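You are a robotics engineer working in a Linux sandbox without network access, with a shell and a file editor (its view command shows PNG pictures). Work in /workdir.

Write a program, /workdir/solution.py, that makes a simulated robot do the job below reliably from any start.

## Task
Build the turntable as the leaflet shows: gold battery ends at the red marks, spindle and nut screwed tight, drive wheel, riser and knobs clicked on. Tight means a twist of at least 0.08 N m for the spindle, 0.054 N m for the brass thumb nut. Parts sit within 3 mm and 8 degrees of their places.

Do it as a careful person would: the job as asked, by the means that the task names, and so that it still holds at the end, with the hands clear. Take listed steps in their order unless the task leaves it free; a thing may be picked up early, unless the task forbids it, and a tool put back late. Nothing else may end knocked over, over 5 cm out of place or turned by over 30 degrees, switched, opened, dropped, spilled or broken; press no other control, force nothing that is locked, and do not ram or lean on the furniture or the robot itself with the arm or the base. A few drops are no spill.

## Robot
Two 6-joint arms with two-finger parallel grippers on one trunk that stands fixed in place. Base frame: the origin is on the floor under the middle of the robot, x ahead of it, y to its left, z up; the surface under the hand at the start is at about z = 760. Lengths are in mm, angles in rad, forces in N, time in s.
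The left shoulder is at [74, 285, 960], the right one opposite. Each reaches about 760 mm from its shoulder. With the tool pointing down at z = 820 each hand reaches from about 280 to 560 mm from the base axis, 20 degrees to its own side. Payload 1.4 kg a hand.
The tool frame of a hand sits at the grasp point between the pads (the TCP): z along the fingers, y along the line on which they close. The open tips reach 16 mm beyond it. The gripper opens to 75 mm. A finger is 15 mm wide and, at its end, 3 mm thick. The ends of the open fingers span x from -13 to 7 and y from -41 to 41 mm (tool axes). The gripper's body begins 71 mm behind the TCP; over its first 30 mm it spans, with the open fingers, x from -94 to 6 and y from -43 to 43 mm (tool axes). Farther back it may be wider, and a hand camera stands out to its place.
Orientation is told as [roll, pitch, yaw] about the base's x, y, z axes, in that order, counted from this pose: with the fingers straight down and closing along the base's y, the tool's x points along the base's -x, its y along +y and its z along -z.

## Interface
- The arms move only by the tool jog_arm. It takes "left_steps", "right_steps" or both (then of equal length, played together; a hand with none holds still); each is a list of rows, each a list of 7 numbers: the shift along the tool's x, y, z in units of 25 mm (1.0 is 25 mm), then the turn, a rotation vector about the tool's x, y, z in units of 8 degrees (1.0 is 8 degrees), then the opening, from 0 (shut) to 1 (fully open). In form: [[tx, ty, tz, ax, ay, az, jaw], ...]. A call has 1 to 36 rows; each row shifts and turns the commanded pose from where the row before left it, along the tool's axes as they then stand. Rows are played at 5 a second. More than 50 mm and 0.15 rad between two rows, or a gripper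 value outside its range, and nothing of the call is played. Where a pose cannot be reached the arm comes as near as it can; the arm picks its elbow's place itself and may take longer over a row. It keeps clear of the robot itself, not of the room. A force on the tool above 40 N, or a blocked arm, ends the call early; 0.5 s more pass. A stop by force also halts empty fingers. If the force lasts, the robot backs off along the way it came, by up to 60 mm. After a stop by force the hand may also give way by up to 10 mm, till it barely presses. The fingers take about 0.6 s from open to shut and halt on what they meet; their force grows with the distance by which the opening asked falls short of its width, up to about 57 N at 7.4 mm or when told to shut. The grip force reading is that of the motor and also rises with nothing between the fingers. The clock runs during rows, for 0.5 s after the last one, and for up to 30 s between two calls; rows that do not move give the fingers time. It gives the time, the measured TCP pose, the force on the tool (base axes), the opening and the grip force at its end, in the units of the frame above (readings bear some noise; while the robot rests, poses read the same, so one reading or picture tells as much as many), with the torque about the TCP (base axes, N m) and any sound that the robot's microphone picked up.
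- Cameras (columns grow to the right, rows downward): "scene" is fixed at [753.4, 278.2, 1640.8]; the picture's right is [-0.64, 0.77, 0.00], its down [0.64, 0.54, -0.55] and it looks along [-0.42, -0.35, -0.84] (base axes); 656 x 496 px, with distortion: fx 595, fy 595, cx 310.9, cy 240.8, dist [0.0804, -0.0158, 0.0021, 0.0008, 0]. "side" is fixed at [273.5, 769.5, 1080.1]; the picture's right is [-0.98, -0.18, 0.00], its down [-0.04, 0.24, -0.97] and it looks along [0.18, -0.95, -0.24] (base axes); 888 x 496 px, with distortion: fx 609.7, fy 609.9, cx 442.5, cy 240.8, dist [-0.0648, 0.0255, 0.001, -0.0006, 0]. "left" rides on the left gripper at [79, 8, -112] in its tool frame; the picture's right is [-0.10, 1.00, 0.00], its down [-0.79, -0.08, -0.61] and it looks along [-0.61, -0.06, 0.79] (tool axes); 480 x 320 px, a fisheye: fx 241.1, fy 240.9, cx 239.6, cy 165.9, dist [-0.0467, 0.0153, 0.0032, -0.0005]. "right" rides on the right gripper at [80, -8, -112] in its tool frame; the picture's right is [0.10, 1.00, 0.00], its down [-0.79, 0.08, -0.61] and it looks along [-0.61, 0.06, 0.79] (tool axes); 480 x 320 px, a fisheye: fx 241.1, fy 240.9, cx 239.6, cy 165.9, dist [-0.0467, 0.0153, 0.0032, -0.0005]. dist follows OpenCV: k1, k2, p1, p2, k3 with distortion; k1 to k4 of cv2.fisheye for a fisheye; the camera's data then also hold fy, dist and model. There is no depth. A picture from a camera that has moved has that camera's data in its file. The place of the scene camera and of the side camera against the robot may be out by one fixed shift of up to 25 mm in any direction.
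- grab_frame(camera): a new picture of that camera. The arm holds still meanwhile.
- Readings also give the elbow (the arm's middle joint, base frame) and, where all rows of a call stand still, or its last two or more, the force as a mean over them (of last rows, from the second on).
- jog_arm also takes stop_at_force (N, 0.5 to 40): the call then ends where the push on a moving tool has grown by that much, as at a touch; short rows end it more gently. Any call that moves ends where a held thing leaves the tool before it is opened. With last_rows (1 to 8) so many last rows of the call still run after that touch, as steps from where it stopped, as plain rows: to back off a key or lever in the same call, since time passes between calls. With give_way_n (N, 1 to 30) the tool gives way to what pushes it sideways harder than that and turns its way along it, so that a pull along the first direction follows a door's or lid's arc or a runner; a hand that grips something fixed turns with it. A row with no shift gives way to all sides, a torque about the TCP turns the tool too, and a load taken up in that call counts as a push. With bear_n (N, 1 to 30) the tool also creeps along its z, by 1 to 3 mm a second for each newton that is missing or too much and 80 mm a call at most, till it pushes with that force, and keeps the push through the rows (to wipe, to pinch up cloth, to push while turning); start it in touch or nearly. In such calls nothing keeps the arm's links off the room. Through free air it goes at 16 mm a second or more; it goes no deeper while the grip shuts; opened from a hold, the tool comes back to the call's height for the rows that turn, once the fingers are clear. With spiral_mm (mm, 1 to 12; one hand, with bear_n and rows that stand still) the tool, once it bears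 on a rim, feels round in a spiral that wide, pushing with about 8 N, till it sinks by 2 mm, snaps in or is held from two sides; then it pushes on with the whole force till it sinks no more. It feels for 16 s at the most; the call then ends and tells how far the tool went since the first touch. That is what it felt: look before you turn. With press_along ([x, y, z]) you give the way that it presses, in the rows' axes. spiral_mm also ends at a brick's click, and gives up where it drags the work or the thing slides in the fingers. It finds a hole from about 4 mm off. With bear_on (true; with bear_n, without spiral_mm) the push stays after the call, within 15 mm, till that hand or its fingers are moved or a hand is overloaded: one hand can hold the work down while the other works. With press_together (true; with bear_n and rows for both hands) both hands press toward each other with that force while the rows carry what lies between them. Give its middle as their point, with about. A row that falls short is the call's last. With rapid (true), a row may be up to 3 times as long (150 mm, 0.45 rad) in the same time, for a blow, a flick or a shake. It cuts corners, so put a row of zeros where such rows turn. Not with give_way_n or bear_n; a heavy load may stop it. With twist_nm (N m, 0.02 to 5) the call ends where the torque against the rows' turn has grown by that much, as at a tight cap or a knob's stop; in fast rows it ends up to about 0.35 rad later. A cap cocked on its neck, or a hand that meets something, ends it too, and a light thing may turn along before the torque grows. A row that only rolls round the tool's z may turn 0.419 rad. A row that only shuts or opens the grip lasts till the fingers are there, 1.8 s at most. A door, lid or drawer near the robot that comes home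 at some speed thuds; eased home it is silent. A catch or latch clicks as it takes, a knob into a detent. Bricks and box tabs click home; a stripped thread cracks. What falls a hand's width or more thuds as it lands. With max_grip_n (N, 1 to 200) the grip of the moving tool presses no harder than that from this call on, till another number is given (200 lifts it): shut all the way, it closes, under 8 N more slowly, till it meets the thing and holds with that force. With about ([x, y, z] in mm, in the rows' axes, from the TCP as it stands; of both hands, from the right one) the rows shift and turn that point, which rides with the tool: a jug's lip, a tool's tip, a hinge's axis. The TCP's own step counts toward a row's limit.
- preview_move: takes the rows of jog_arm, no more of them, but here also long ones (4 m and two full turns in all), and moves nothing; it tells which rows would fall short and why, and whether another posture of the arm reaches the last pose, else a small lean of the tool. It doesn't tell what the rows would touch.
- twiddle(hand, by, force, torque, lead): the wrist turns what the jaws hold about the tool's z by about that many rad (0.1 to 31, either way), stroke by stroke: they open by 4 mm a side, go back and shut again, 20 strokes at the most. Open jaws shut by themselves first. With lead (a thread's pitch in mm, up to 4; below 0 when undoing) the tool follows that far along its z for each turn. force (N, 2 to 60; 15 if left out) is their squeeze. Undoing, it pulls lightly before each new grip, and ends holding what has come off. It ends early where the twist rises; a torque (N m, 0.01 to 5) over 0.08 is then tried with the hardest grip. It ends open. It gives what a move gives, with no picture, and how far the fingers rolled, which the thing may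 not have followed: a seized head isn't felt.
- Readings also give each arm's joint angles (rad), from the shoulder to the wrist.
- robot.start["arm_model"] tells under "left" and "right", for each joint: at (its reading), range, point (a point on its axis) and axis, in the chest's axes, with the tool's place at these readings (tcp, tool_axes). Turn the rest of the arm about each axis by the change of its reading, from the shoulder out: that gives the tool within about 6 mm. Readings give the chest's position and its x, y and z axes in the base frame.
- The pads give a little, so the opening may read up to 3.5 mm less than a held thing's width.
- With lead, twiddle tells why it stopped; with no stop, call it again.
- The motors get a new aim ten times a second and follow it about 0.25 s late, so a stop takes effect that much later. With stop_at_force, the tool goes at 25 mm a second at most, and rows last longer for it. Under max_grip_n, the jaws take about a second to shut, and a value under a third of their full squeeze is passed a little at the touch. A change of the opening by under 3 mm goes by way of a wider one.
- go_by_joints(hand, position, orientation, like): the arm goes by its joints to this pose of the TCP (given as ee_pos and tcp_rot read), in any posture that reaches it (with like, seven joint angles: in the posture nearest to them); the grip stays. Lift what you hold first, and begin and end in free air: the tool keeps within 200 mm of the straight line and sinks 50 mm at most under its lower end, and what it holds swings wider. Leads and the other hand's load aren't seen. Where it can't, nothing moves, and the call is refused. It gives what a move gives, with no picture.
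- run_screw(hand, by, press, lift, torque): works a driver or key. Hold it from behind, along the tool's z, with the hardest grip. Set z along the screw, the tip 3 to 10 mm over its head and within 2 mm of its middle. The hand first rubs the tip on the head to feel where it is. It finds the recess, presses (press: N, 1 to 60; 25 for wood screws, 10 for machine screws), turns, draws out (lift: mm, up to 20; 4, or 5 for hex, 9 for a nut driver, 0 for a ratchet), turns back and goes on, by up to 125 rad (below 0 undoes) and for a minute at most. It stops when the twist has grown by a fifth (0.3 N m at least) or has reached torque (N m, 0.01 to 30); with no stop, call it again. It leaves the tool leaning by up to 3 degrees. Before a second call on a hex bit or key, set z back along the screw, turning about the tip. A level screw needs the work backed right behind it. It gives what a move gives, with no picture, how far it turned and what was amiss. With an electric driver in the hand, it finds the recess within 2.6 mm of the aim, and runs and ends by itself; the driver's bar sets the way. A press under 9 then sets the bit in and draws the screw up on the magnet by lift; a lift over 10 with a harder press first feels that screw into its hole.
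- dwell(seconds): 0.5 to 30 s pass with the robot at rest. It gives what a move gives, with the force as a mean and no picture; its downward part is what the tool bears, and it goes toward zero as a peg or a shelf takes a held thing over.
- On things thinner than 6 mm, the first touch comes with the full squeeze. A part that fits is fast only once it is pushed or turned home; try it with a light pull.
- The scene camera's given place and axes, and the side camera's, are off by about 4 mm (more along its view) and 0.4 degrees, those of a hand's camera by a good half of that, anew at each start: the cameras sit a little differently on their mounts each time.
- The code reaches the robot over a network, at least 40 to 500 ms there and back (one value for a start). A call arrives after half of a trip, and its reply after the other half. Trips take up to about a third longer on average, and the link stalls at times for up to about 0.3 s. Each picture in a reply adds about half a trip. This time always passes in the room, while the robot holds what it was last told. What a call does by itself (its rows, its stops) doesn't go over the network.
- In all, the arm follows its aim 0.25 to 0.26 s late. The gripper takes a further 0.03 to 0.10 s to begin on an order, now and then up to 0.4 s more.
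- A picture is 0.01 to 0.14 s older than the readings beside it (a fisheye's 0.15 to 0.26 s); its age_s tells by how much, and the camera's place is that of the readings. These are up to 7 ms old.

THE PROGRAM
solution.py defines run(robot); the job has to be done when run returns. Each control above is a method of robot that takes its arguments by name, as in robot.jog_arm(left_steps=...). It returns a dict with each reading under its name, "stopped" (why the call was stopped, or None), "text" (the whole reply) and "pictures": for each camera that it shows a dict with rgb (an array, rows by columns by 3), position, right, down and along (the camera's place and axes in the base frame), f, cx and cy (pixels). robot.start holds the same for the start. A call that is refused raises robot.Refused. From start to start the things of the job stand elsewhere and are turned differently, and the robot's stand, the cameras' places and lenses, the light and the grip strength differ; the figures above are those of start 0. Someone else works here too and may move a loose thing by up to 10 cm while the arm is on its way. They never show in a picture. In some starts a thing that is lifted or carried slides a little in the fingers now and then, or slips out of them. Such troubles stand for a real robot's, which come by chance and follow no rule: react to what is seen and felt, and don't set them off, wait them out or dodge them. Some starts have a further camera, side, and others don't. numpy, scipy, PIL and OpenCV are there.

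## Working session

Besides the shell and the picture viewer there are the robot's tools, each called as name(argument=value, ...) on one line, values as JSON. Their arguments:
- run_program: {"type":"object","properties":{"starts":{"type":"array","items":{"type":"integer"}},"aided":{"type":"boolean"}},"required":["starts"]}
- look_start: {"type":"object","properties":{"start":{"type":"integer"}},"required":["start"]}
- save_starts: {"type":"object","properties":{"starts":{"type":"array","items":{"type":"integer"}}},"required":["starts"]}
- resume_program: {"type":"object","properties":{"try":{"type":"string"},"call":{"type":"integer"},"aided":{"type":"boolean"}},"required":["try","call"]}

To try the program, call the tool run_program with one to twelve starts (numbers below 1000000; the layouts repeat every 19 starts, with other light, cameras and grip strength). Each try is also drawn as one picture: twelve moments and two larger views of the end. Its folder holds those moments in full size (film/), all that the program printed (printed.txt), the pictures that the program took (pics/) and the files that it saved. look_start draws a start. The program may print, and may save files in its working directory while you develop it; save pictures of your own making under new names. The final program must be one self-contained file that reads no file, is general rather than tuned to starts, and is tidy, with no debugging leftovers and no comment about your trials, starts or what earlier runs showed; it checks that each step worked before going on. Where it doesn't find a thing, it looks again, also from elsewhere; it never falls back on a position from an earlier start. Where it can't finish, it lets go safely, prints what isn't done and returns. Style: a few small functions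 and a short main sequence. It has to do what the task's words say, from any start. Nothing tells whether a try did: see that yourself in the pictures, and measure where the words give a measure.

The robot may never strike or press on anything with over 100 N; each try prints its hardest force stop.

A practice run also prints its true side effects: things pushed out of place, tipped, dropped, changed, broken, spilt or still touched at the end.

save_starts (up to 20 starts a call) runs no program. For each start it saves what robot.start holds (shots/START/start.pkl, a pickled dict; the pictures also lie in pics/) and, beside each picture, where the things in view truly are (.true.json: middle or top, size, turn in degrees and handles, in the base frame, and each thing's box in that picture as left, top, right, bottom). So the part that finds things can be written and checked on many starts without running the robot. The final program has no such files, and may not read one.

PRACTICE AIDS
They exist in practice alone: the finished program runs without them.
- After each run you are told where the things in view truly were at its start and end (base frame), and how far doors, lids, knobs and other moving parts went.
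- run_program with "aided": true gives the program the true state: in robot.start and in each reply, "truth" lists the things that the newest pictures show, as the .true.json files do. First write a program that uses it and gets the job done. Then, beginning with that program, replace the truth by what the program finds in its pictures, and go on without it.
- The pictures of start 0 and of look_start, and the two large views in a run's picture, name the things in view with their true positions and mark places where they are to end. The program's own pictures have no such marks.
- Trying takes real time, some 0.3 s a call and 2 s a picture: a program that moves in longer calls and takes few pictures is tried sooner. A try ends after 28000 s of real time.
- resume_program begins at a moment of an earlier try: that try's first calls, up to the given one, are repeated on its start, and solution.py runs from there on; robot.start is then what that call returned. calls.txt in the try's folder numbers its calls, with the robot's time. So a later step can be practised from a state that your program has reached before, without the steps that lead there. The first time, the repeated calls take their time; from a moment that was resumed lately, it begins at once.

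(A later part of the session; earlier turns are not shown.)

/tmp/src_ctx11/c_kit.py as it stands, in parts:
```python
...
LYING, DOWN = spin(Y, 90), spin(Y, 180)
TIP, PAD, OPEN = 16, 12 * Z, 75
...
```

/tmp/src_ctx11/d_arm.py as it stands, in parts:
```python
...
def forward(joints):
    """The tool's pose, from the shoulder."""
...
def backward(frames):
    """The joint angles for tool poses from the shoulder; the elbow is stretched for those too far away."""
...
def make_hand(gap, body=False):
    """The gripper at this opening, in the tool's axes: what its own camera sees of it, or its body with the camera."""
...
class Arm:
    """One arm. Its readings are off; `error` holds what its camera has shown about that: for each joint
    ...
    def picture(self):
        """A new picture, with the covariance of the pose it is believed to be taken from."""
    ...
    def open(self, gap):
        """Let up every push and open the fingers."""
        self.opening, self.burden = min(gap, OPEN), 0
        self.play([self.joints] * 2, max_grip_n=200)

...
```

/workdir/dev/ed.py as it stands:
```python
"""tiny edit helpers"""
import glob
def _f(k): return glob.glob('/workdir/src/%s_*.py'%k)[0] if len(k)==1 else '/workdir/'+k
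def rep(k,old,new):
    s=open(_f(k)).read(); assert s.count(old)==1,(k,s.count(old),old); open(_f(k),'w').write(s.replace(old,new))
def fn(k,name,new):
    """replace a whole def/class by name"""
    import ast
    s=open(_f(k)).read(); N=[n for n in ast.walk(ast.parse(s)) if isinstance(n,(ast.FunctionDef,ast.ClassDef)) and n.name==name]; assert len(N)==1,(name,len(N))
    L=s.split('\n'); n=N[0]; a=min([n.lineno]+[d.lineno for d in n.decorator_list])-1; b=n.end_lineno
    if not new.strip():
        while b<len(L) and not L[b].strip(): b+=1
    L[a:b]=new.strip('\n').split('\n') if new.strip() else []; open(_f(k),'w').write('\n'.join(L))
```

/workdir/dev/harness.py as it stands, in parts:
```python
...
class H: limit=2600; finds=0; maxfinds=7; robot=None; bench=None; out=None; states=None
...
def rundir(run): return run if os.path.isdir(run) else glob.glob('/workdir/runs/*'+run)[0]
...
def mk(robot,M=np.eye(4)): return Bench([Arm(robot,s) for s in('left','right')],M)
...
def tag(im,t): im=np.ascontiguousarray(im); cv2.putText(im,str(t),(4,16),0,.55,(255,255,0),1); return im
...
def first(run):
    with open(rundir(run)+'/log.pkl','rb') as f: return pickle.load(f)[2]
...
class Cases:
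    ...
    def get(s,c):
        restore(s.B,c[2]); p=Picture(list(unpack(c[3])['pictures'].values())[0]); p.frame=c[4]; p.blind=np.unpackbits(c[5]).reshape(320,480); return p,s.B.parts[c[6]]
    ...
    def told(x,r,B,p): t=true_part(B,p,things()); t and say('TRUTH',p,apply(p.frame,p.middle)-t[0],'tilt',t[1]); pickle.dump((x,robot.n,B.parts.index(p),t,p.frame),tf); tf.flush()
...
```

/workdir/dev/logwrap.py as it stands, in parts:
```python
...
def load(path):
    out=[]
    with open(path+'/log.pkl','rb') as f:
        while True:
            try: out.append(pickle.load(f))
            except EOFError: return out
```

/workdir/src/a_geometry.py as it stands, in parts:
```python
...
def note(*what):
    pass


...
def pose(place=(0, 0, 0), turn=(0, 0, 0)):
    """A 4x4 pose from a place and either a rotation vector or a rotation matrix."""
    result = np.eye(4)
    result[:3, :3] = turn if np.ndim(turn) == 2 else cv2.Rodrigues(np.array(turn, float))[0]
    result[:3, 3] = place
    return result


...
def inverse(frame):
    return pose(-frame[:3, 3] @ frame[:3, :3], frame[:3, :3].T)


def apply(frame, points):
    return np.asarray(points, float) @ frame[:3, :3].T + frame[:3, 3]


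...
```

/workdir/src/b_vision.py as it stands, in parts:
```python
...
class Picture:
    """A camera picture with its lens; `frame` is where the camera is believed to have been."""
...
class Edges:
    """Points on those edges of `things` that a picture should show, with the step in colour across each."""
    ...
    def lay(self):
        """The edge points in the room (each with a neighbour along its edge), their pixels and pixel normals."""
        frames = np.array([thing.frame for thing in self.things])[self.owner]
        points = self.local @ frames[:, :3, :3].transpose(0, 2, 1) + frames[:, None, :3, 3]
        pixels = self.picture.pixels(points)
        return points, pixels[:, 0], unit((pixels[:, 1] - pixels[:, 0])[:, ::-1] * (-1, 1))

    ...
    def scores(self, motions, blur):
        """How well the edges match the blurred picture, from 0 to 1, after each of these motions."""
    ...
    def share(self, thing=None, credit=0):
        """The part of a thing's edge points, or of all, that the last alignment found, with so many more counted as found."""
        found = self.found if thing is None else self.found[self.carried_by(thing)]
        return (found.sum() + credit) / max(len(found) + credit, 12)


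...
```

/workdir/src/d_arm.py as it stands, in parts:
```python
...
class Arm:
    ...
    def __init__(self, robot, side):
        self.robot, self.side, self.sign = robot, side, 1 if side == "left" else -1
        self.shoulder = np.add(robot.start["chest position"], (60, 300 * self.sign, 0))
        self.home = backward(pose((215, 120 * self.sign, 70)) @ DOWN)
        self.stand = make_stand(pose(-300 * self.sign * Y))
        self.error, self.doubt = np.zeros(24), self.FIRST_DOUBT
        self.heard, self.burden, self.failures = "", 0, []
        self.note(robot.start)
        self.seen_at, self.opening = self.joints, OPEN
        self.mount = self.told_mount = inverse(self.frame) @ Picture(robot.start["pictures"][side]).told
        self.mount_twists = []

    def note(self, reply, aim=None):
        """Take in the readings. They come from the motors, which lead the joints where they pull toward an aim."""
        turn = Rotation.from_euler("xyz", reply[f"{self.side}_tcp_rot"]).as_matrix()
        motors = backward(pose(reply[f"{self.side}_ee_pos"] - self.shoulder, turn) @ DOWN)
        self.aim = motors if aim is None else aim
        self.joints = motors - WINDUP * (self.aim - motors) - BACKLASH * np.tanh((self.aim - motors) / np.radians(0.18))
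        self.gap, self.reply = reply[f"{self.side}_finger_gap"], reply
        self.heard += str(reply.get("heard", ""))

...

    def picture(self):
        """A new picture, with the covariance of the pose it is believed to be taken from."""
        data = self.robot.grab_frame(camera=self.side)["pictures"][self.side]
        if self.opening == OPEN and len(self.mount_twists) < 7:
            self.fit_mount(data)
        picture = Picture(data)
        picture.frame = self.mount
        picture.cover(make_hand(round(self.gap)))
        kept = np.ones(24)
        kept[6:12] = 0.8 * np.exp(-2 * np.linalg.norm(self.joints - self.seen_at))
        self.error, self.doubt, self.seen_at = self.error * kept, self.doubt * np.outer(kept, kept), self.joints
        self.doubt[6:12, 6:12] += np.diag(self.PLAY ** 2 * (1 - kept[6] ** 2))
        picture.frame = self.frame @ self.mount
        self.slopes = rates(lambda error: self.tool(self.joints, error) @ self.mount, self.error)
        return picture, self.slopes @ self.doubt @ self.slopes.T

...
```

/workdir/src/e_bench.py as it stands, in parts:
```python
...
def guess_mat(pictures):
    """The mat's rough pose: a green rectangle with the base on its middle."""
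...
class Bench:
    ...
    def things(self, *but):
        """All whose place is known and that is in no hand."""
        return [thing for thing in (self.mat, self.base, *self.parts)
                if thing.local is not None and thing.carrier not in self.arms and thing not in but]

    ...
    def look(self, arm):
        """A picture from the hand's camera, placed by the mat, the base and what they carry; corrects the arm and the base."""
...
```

View /workdir/v/a.png

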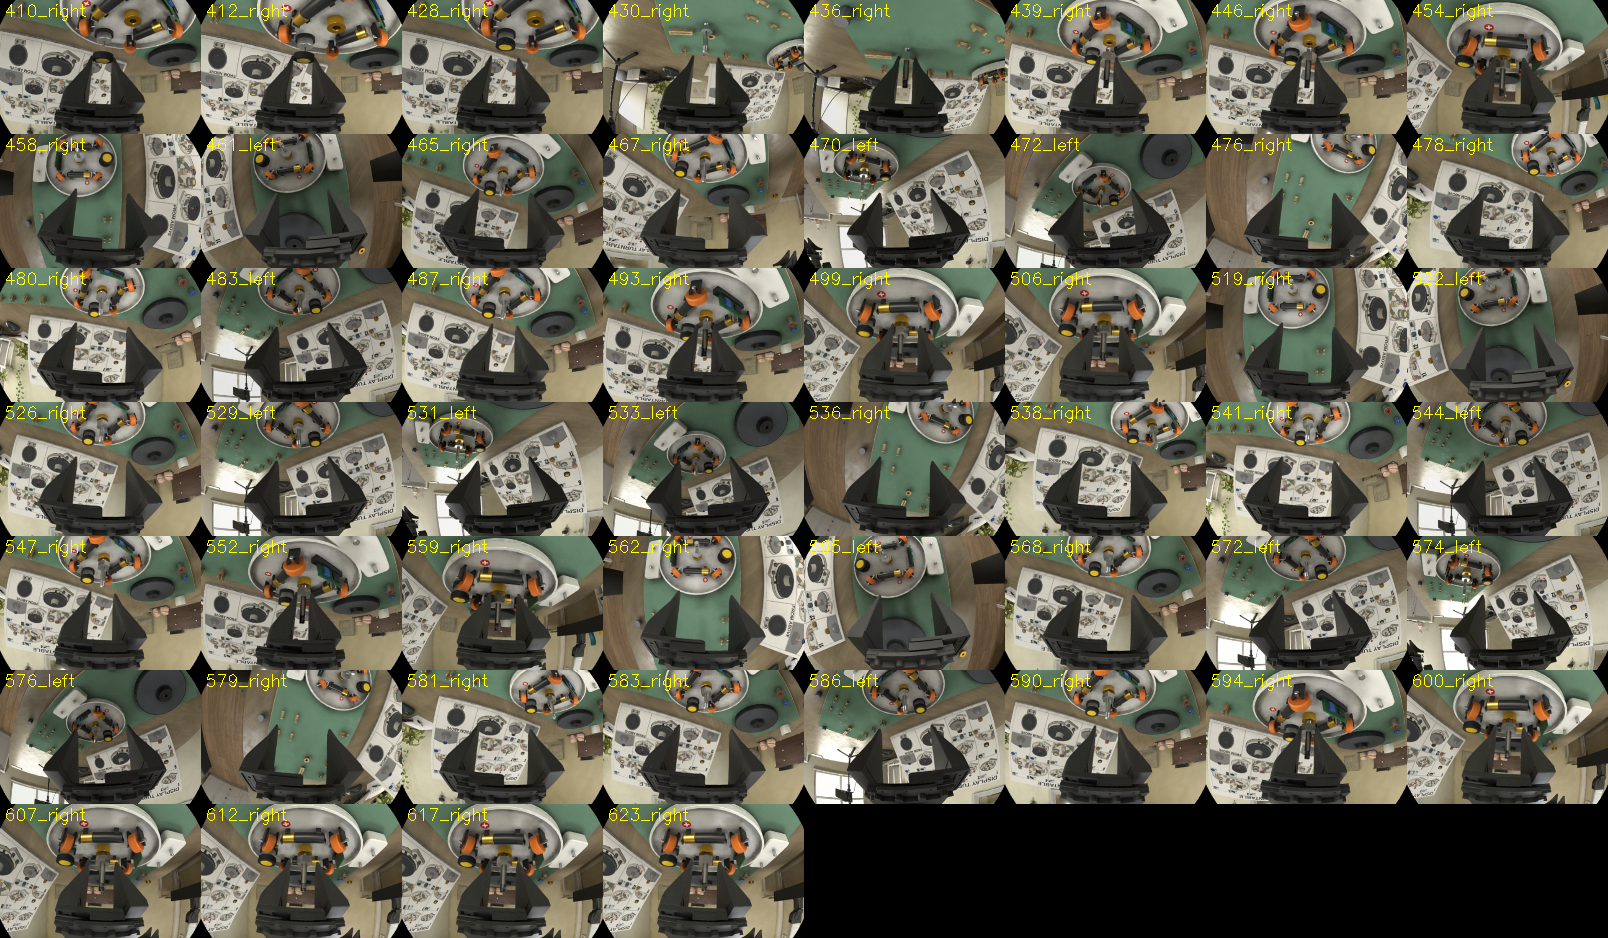

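```bash
cd /workdir/dev; cat > t100.py <<'E'
"""redo the looks of a single-file run from its pics: run side first last"""
from dc import *
import json
d=rundir(sys.argv[1]); side=sys.argv[2]; a,b=int(sys.argv[3]),int(sys.argv[4])
def data(f): x=json.load(open(f[:-3]+'json')); x['rgb']=cv2.imread(f)[...,::-1].copy(); return x
old=first('028_start119')
class R:
    n=0; start={**old,'pictures':{s:data(d+'/pics/000_%s.png'%s) for s in('left','right')}}
    def grab_frame(camera): return {'pictures':{camera:R.now}}
R.start=pickle.load(open('/workdir/shots/%s/start.pkl'%sys.argv[1].split('start')[1],'rb'))
H.robot=R; H.out=open(os.devnull,'w')
F=sorted((int(os.path.basename(f).split('_')[0]),f) for f in glob.glob(d+'/pics/*.png'))
B=mk(R,guess_mat([Picture(data(f)) for n,f in F[:8]])); arm=B.arms[side=='right']
for n,f in F[8:]:
    if side not in f or n>b: continue
    R.now=data(f); p=Picture(R.now); arm.joints=backward(pose(-arm.shoulder)@p.told@inverse(arm.told_mount))
    if n>45:
        p.frame=arm.mount; p.blind[215:]=1; G=range(12,76,2); arm.gap=arm.opening=G[np.argmax([Edges(p,[make_hand(g)],spacing=4).scores(np.eye(4)[None],1.5)[0] for g in G])]
    if n>=a:
        for q in B.parts[:int(sys.argv[5])]: q.carrier,q.local=B.base,q.site
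    elif n>45: continue
    try: p=B.look(arm); e=H.edges; print(n,arm.gap,'%.2f %.2f'%(e.share(credit=40),e.share(B.base,60)-.1),len(e.owner),end=' | ')
    except Mishap: print(n,'FAIL',end=' | ')
E
ls ../shots | tr '\n' ' '; awk '/swing/{s++} s==1 && /look /{printf "%s/%s ", $4,$5} /PLAN bearing/{exit}' ../runs/028_start119/notes.txt
```

```text
0 1 10 11 12 13 14 15 16 17 18 19 2 3 4 5 6 7 8 9 0.83/1514 0.83/1526 0.84/1500 0.83/1500 0.84/1510 0.85/1518 0.82/1532 0.85/1521 0.82/1494 0.84/1514 0.82/1499 0.84/1503 0.84/1483 0.84/1476 0.83/1464 0.81/1494 0.84/1482 0.81/1478 0.82/1479 0.82/1479 0.84/1488 0.83/1441 0.84/1445 0.87/1503 
```

save_starts(starts=[404])

```text
shots/404: start.pkl, pics/000_scene.true.json, pics/000_right.true.json, pics/000_left.true.json, pics/000_side.true.json
```

```bash
cd /workdir/dev; python t100.py 033_start404 right 428 740 9 2>&1 | tail -5
```

```text
9 74.9 0.91 0.85 900 | 18 74.9 0.93 0.84 1298 | 36 74.9 0.96 0.85 959 | 40 74.9 0.84 0.90 650 | 43 74.9 0.89 0.90 670 | 45 74.9 0.95 0.90 399 | 428 36 0.85 0.75 1295 | 430 34 0.84 0.75 1000 | 436 20 0.78 0.70 840 | 439 20 0.84 0.72 1540 | 446 20 0.83 0.73 1477 | 454 FAIL | 458 74 0.65 0.62 1320 | 465 74 0.71 0.63 1579 | 467 74 0.83 0.70 1401 | 476 74 0.75 0.73 974 | 478 74 0.78 0.66 1180 | 480 74 0.77 0.69 1352 | 487 34 0.68 0.64 1508 | 493 20 0.65 0.57 1540 | 499 38 0.65 0.59 1420 | 506 38 0.22 0.15 1403 | 519 74 0.67 0.74 1311 | 526 74 0.63 0.71 1260 | 536 74 0.78 0.73 1015 | 538 74 0.83 0.72 1181 | 541 74 0.80 0.70 1214 | 547 34 0.75 0.67 1431 | 552 18 0.73 0.65 1482 | 559 38 0.71 0.70 1366 | 562 74 0.68 0.72 1263 | 568 74 0.62 0.70 1198 | 579 74 0.71 0.73 996 | 581 74 0.85 0.74 1236 | 583 74 0.77 0.71 1308 | 590 34 0.80 0.69 1428 | 594 20 0.76 0.65 1509 | 600 38 0.70 0.63 1445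 | 607 38 0.69 0.62 1474 | 612 38 0.71 0.64 1468 | 617 38 0.70 0.64 1427 | 623 38 0.71 0.66 1461 | 631 38 0.72 0.67 1431 | 636 38 0.74 0.68 1433 | 648 38 0.72 0.67 1444 | 653 38 0.71 0.65 1436 | 662 38 0.74 0.69 1438 | 667 38 0.73 0.68 1442 | 672 38 0.72 0.66 1457 | 677 38 0.71 0.66 1439 | 682 38 0.73 0.66 1450 | 696 36 0.72 0.65 1437 | 703 38 0.72 0.66 1431 | 711 38 0.72 0.66 1431 | 718 38 0.72 0.65 1426 | 722 38 0.74 0.69 1453 | 729 38 0.71 0.65 1436 | 734 38 0.73 0.66 1430 | 739 38 0.72 0.66 1429 | 
```

```bash
cd /workdir/dev; grep -n "^def " dv.py dc.py | cut -c1-140; python - <<'E'
import json,numpy as np
for n in(454,499,506,559,600,607,612):
    x=json.load(open('/workdir/runs/033_start404/pics/%d_right.json'%n)); print(n,np.round(x['position']),np.round(x['along'],2),x.get('age_s'))
E
cat >> t100.py <<'E'
    if str(n) in sys.argv[6:]:
        p,_=arm.picture(); e=Edges(p,B.things()); im=cv2.resize(p.rgb[:200,80:400,::-1],None,fx=1.6,fy=1.6)
        for u in (e.lay()[1]-(80,0)+.5)*1.6: cv2.circle(im,tuple(map(int,u)),0,(255,0,255),-1)
        H.conf2=getattr(H,'conf2',[])+[tag(im,n)]; cv2.imwrite('/workdir/v/a.png',np.hstack(H.conf2))
E
python t100.py 033_start404 right 428 510 9 446 454 506 >/dev/null
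```

```text
dv.py:9:def shot(s):
dv.py:14:def truemat(T): return pose(np.array([t for t in T if t['name']=='ball bearing'][0]['centre'])*[1,1,0]+[92.2,-140,760])
dv.py:15:def from_truth(B,T,M=None):
dv.py:23:def ang(F):
dc.py:4:def pic(x):
dc.py:6:def allcases(): return [c for f in sorted(glob.glob('/tmp/dc_*.pkl')) for c in pickle.load(open(f,'rb'))]
dc.py:8:def case(c):
dc.py:14:def crop(p,c,things,others,half=34,sc=3):
dc.py:18:def err(part,F,G):
dc.py:21:def pmap(f,L):
454 [ 582. -125.  885.] [-0.01  0.97 -0.23] 0.162
499 [ 540. -127.  873.] [ 0.14  0.93 -0.34] 0.163
506 [ 545. -124.  880.] [ 0.15  0.93 -0.33] 0.157
559 [ 566. -133.  867.] [-0.02  0.97 -0.25] 0.179
600 [ 544. -132.  865.] [ 0.14  0.96 -0.25] 0.172
607 [ 545. -130.  866.] [ 0.14  0.96 -0.24] 0.167
612 [ 546. -130.  866.] [ 0.14  0.96 -0.25] 0.167
```

View /workdir/v/a.png

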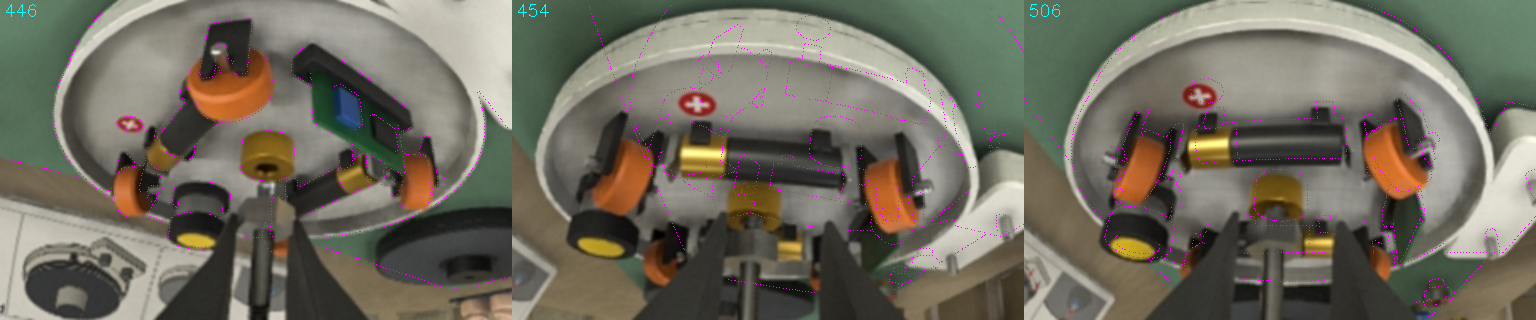

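```bash
cd /workdir/dev; cat >> t100.py <<'E'
        print('\n',n,np.degrees(arm.joints).round(1),'repro',(pose(arm.shoulder)@forward(arm.joints)@arm.told_mount-p.told)[:3,3].round(1),'pad',apply(inverse(B.base.frame)@arm.frame,PAD).round(1),'base',(inverse(B.mat.frame)@B.base.frame)[:3,3].round(1),file=sys.stderr)
E
python t100.py 033_start404 right 428 612 9 446 454 493 499 506 552 559 594 600 607 >/dev/null; awk '$1>=400 && $1<=416' ../runs/033_start404/calls.txt | tr '\n' ';'; echo; head -12 ../runs/033_start404/calls.txt | tr '\n' ';'; ls ../runs/033_start404/pics/*.png | xargs -n1 basename | sort -n | head -12 | tr '\n' ' '
```

```text
400 781.6 s grab_frame;401 783.6 s jog_arm;402 784.6 s go_by_joints;403 785.6 s go_by_joints;404 786.6 s go_by_joints;405 787.6 s go_by_joints;406 788.6 s go_by_joints;407 789.0 s grab_frame;408 791.5 s jog_arm;409 793.5 s jog_arm;410 794.7 s jog_arm;411 798.1 s jog_arm;412 799.3 s jog_arm;413 803.4 s jog_arm;414 803.8 s grab_frame;415 812.4 s jog_arm;416 813.4 s go_by_joints;
1 1.7 s go_by_joints;2 2.9 s go_by_joints;3 3.0 s grab_frame;4 3.2 s grab_frame;5 3.4 s grab_frame;6 3.6 s grab_frame;7 8.7 s jog_arm;8 8.8 s grab_frame;9 13.9 s jog_arm;10 18.7 s jog_arm;11 18.8 s grab_frame;12 25.2 s jog_arm;000_left.png 000_right.png 000_scene.png 000_side.png 003_scene.png 004_right.png 005_left.png 006_side.png 009_right.png 013_left.png 018_right.png 022_left.png 
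 446 [ 31.6  50.2 -18.3 -73.   -0.4  -2.7] repro [0. 0. 0.] pad [ 2.8  1.9 57.6] base [16.4  0.   0. ]

 454 [ 25.2  70.8 -62.1 -34.8  31.7  58.7] repro [ 0. -0. -0.] pad [19.2  5.3 68.2] base [16.4  0.   0. ]

 493 [ 31.7  54.5 -25.9 -64.1  -1.3  -2.8] repro [-0. -0. -0.] pad [ 1.1  0.3 47.7] base [16.3 -1.2  0. ]

 499 [ 27.3  65.9 -48.8 -40.6  23.7  47.2] repro [ 0. -0.  0.] pad [-6.4 -2.5 41.2] base [16.1 -0.3  0. ]

 506 [ 27.2  67.3 -53.2 -38.8  23.6  46.9] repro [0. 0. 0.] pad [-3.7 -2.4 44. ] base [20.6  3.1  0. ]

 552 [ 31.6  50.4 -16.6 -73.9  -1.   -2.6] repro [ 0. -0.  0.] pad [ 0.1 -0.1 48.7] base [16.9 -1.4  0. ]

 559 [ 25.1  67.3 -51.6 -38.   31.7  58.5] repro [-0.  0.  0.] pad [-7.3 -3.7 40.1] base [21.9  2.4  0. ]

 594 [ 31.4  51.2 -18.  -72.5  -0.7  -2.5] repro [ 0. -0.  0.] pad [ 0.2 -0.2 46.2] base [16.5 -1.7  0. ]

 600 [ 25.7  61.7 -39.6 -49.   28.2  47.4] repro [ 0. -0. -0.] pad [-0.8 -0.3 46.7] base [17.8 -1.3  0. ]

 607 [ 25.8  62.1 -40.8 -48.5  28.3  47. ] repro [-0. -0.  0.] pad [ 0.4  1.6 48.2] base [18.3 -1.1  0. ]
```

```bash
cd /workdir/dev; cat > t101.py <<'E'
"""how far the camera's told place is from the last readings"""
from dc import *
for run in sys.argv[1:]:
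    f=open(rundir(run)+'/log.pkl','rb'); last={}; M={}; D=[]; n=-1
    while True:
        try: name,k,r=pickle.load(f); n+=1
        except EOFError: break
        for s in('left','right'):
            if s+'_ee_pos' in r and (name=='start' or k.get('hand')==s or s+'_steps' in k): last[s]=pose(r[s+'_ee_pos'],Rotation.from_euler('xyz',r[s+'_tcp_rot']).as_matrix())
            if s in r.get('pictures',{}):
                e=apply(inverse(last[s]),r['pictures'][s]['position']); M.setdefault(s,e); D.append((np.linalg.norm(e-M[s]),n))
    d=np.array(D)[:,0]; print(run,np.percentile(d,(50,90)).round(2),[(round(float(a),1),b) for a,b in sorted(D)[::-1][:5]])
E
python t101.py 028_start119 024_start62 022_start43 029_start133 029_start151 029_start144 025_start44 028_start130 023_start52
```

```text
028_start119 [0.5 1. ] [(1.6, 842), (1.5, 481), (1.4, 520), (1.3, 44), (1.3, 1005)]
024_start62 [0.74 1.35] [(3.6, 138), (3.1, 789), (2.5, 382), (2.2, 201), (2.2, 769)]
022_start43 [0.63 1.07] [(2.2, 23), (2.2, 607), (2.1, 605), (2.0, 603), (1.8, 25)]
029_start133 [0.59 1.51] [(2.2, 204), (2.0, 711), (2.0, 431), (1.9, 15), (1.8, 721)]
029_start151 [0.71 1.19] [(2.6, 683), (1.8, 339), (1.7, 783), (1.7, 392), (1.6, 382)]
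029_start144 [0.73 1.41] [(3.0, 419), (2.4, 480), (2.1, 801), (2.0, 445), (1.9, 793)]
025_start44 [0.59 1.2 ] [(2.4, 608), (2.1, 279), (1.8, 11), (1.7, 320), (1.6, 846)]
028_start130 [0.54 1.19] [(2.0, 11), (2.0, 662), (1.9, 127), (1.9, 41), (1.7, 23)]
023_start52 [0.8  1.36] [(2.4, 657), (2.2, 684), (1.8, 651), (1.8, 672), (1.8, 570)]
```

```bash
cd /workdir; cat > solution.py <<'E'
import numpy as np
def show(r): print(r['t'],r['right_ee_pos'],np.degrees(r['right_joint angles']).round(1),r['right_wrist_force'],r['right_finger_gap'])
def run(robot):
    show(robot.start); print(robot.start['text'][-420:].replace('\n',' | ')); print([k for k in robot.start if 'right' in k and ' ' in k],robot.start.get('stopped'))
    for i in range(5):
        print(robot.grab_frame(camera='right')['pictures']['right']['position']); show(robot.dwell(seconds=0.5))
E
```

```text
(no output)
```

resume_program(try="033_start404", call=413)

```text
start 404: the program ran to its end; ended at 810 s after 10 calls; force stops 0; side effects: none; picture: runs/035_start404/film.png
truly, at the start (base frame, mm): roller middle [632.0, -142.0, 783.0], turned -90.0 degrees; roller middle [632.0, -198.0, 783.0], turned -90.0 degrees; roller middle [632.0, -254.0, 783.0], turned -90.0 degrees; roller middle [632.0, -310.0, 783.0], turned -90.0 degrees; battery middle [478.0, -141.0, 779.0], turned -90.0 degrees; battery middle [478.0, -193.0, 779.0], turned -90.0 degrees; circuit board middle [556.0, -312.0, 784.0], turned -90.0 degrees; motor middle [394.0, -108.0, 772.0], turned -49.0 degrees; ball bearing middle [458.0, 140.0, 780.0], turned -90.0 degrees; turntable platter middle [580.0, 210.0, 782.0], turned -90.0 degrees; spacer washer middle [458.0, 195.0, 779.0], turned -90.0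 degrees; drive wheel middle [558.0, -197.0, 774.0], turned -90.0 degrees; spindle middle [535.0, -264.0, 799.0], turned -108.0 degrees; brass thumb nut middle [385.0, 288.0, 766.0], turned -61.0 degrees; display riser middle [514.0, 368.0, 783.0], turned -148.0 degrees; control knob middle [405.0, -162.0, 767.0], turned 70.0 degrees
truly, at the end (base frame, mm): roller middle [607.0, 40.0, 797.0], turned -44.0 degrees; roller middle [525.0, 41.0, 797.0], turned -135.0 degrees; roller middle [607.0, -41.0, 797.0], turned -135.0 degrees; roller middle [525.0, -42.0, 797.0], turned -45.0 degrees; battery middle [566.0, 35.0, 786.0], turned 90.0 degrees; battery middle [566.0, -37.0, 786.0], turned -90.0 degrees; circuit board middle [515.0, -1.0, 793.0], turned -90.0 degrees; motor middle [626.0, 0.0, 791.0], turned 12.0 degrees; ball bearing middle [458.0, 140.0, 780.0], turned -90.0 degrees; turntable platter middle [580.0, 210.0, 782.0], turned -90.0 degrees; spacer washer middle [458.0, 195.0, 779.0], turned -90.0 degrees; drive wheel middle [626.0, 0.0, 801.0], turned -48.0 degrees; spindle middle [566.0, 0.0, 817.0], turned -125.0 degrees; brass thumb nut middle [385.0, 288.0, 766.0], turned -61.0 degrees; display riser middle [514.0, 368.0, 783.0], turned -148.0 degrees; control knob middle [405.0, -162.0, 767.0], turned 70.0 degrees
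803.4 [576.2, 5.0, 837.3] [ 25.3  71.6   0.   28.   56.4  58.4 -58.7] [-2.8, -1.0, 1.6] 37.1
0.671, 1.63] | right_wrist_force: [-2.8, -1.0, 1.6] | right_wrist_torque: [0.01, -0.09, -0.05] | right_finger_gap: 37.1 | right_finger_force: 0.4 | right_joint angles: [0.442, 1.25, 0.0, 0.489, 0.984, 1.019, -1.025] | right_elbow: [305.2, -184.0, 1043.0] | right joints allow a turn about the tool's z of: [0.0, -0.873] | chest position: [-0.1, 0.0, 960.1] | chest axes: [[1.0, 0.0, 0.0], [0.0, 1.0, 0.0], [0.0, 0.0, 1.0]] | stops so far: 1
['right_joint angles', "right joints allow a turn about the tool's z of"] None
[ 579.5 -126.4  878.7]
804.8 [573.2, -0.8, 830.0] [ 24.9  71.9   0.   28.7  57.   58.2 -58.7] [-4.0, -2.2, -0.6] 37.1
[ 573.7 -133.2  869. ]
806.0 [570.6, -2.1, 831.4] [ 24.9  71.9   0.   28.1  58.2  58.2 -58.7] [-3.4, -1.4, -0.3] 37.1
[ 572.8 -133.5  871.4]
807.3 [570.6, -2.0, 831.4] [ 24.9  71.9   0.   28.1  58.2  58.2 -58.7] [-4.5, -2.0, -0.6] 37.1
[ 572.8 -133.5  871.4]
808.6 [570.6, -1.9, 831.4] [ 24.9  71.9   0.   28.1  58.2  58.2 -58.7] [-4.0, -1.7, -0.5] 37.1
[ 572.8 -133.4  871.4]
809.8 [570.6, -1.8, 831.4] [ 24.9  72.    0.   28.   58.2  58.2 -58.8] [-3.2, -1.8, 0.1] 37.1
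```

```bash
cd /workdir/dev; python - <<'E'
from ed import *
rep('d','''        motors = backward(pose(reply[f"{self.side}_ee_pos"] - self.shoulder, turn) @ DOWN)
''','''        self.told = pose(reply[f"{self.side}_ee_pos"], turn) @ DOWN
        motors = backward(pose(-self.shoulder) @ self.told)
''')
rep('d','''inverse(self.frame) @ Picture(robot.start''','''inverse(self.told) @ Picture(robot.start''')
rep('d','''    def picture(self):
        """A new picture, with the covariance of the pose it is believed to be taken from."""
        data = self.robot.grab_frame(camera=self.side)["pictures"][self.side]
''','''    def grab_at_rest(self):
        """The camera's data, taken anew as long as they show that the arm has moved on from its last readings."""
        for _ in range(6):
            data = self.robot.grab_frame(camera=self.side)["pictures"][self.side]
            if np.linalg.norm((self.told @ self.told_mount)[:3, 3] - data["position"]) < 1.5:
                break
            self.note(self.robot.dwell(seconds=0.5), self.aim)
        return data

    def picture(self):
        """A new picture, with the covariance of the pose it is believed to be taken from."""
        data = self.grab_at_rest()
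''')
E
python build.py; cd ..; cp solution.py dev/single_036.py; rm -rf /tmp/src_ctx11; cp -r src /tmp/src_ctx11; python - <<'E'
import pickle,numpy as np,sys
sys.dont_write_bytecode=True
import solution as S
for n in (0,5,9,12,404):
    class R:
        start=pickle.load(open('shots/%d/start.pkl'%n,'rb'))
        def grab_frame(camera): return R.start
    for s in('left','right'):
        a=S.Arm(R,s); print(n,abs(a.told-a.frame).max().round(6),a.told_mount[:3,3].round(1),a.picture()[0].rgb.shape,end='; ')
    print()
E
```

```text
unused eye in outline
1719 lines, longest 147
0 0.0 [  79.9    6.9 -113.1] (320, 480, 3); 0 0.0 [  79.8   -7.9 -111.5] (320, 480, 3); 
5 0.0 [  80.    7. -113.] (320, 480, 3); 5 0.0 [  79.3   -8.1 -111.6] (320, 480, 3); 
9 0.0 [  80.3    7.6 -113.1] (320, 480, 3); 9 0.0 [  79.5   -7.5 -111.8] (320, 480, 3); 
12 0.0 [  80.2    8.4 -112.6] (320, 480, 3); 12 0.0 [  79.3   -7.7 -111.7] (320, 480, 3); 
404 0.0 [  80.     8.7 -113.1] (320, 480, 3); 404 0.0 [  79.2   -7.6 -111.8] (320, 480, 3); 
```

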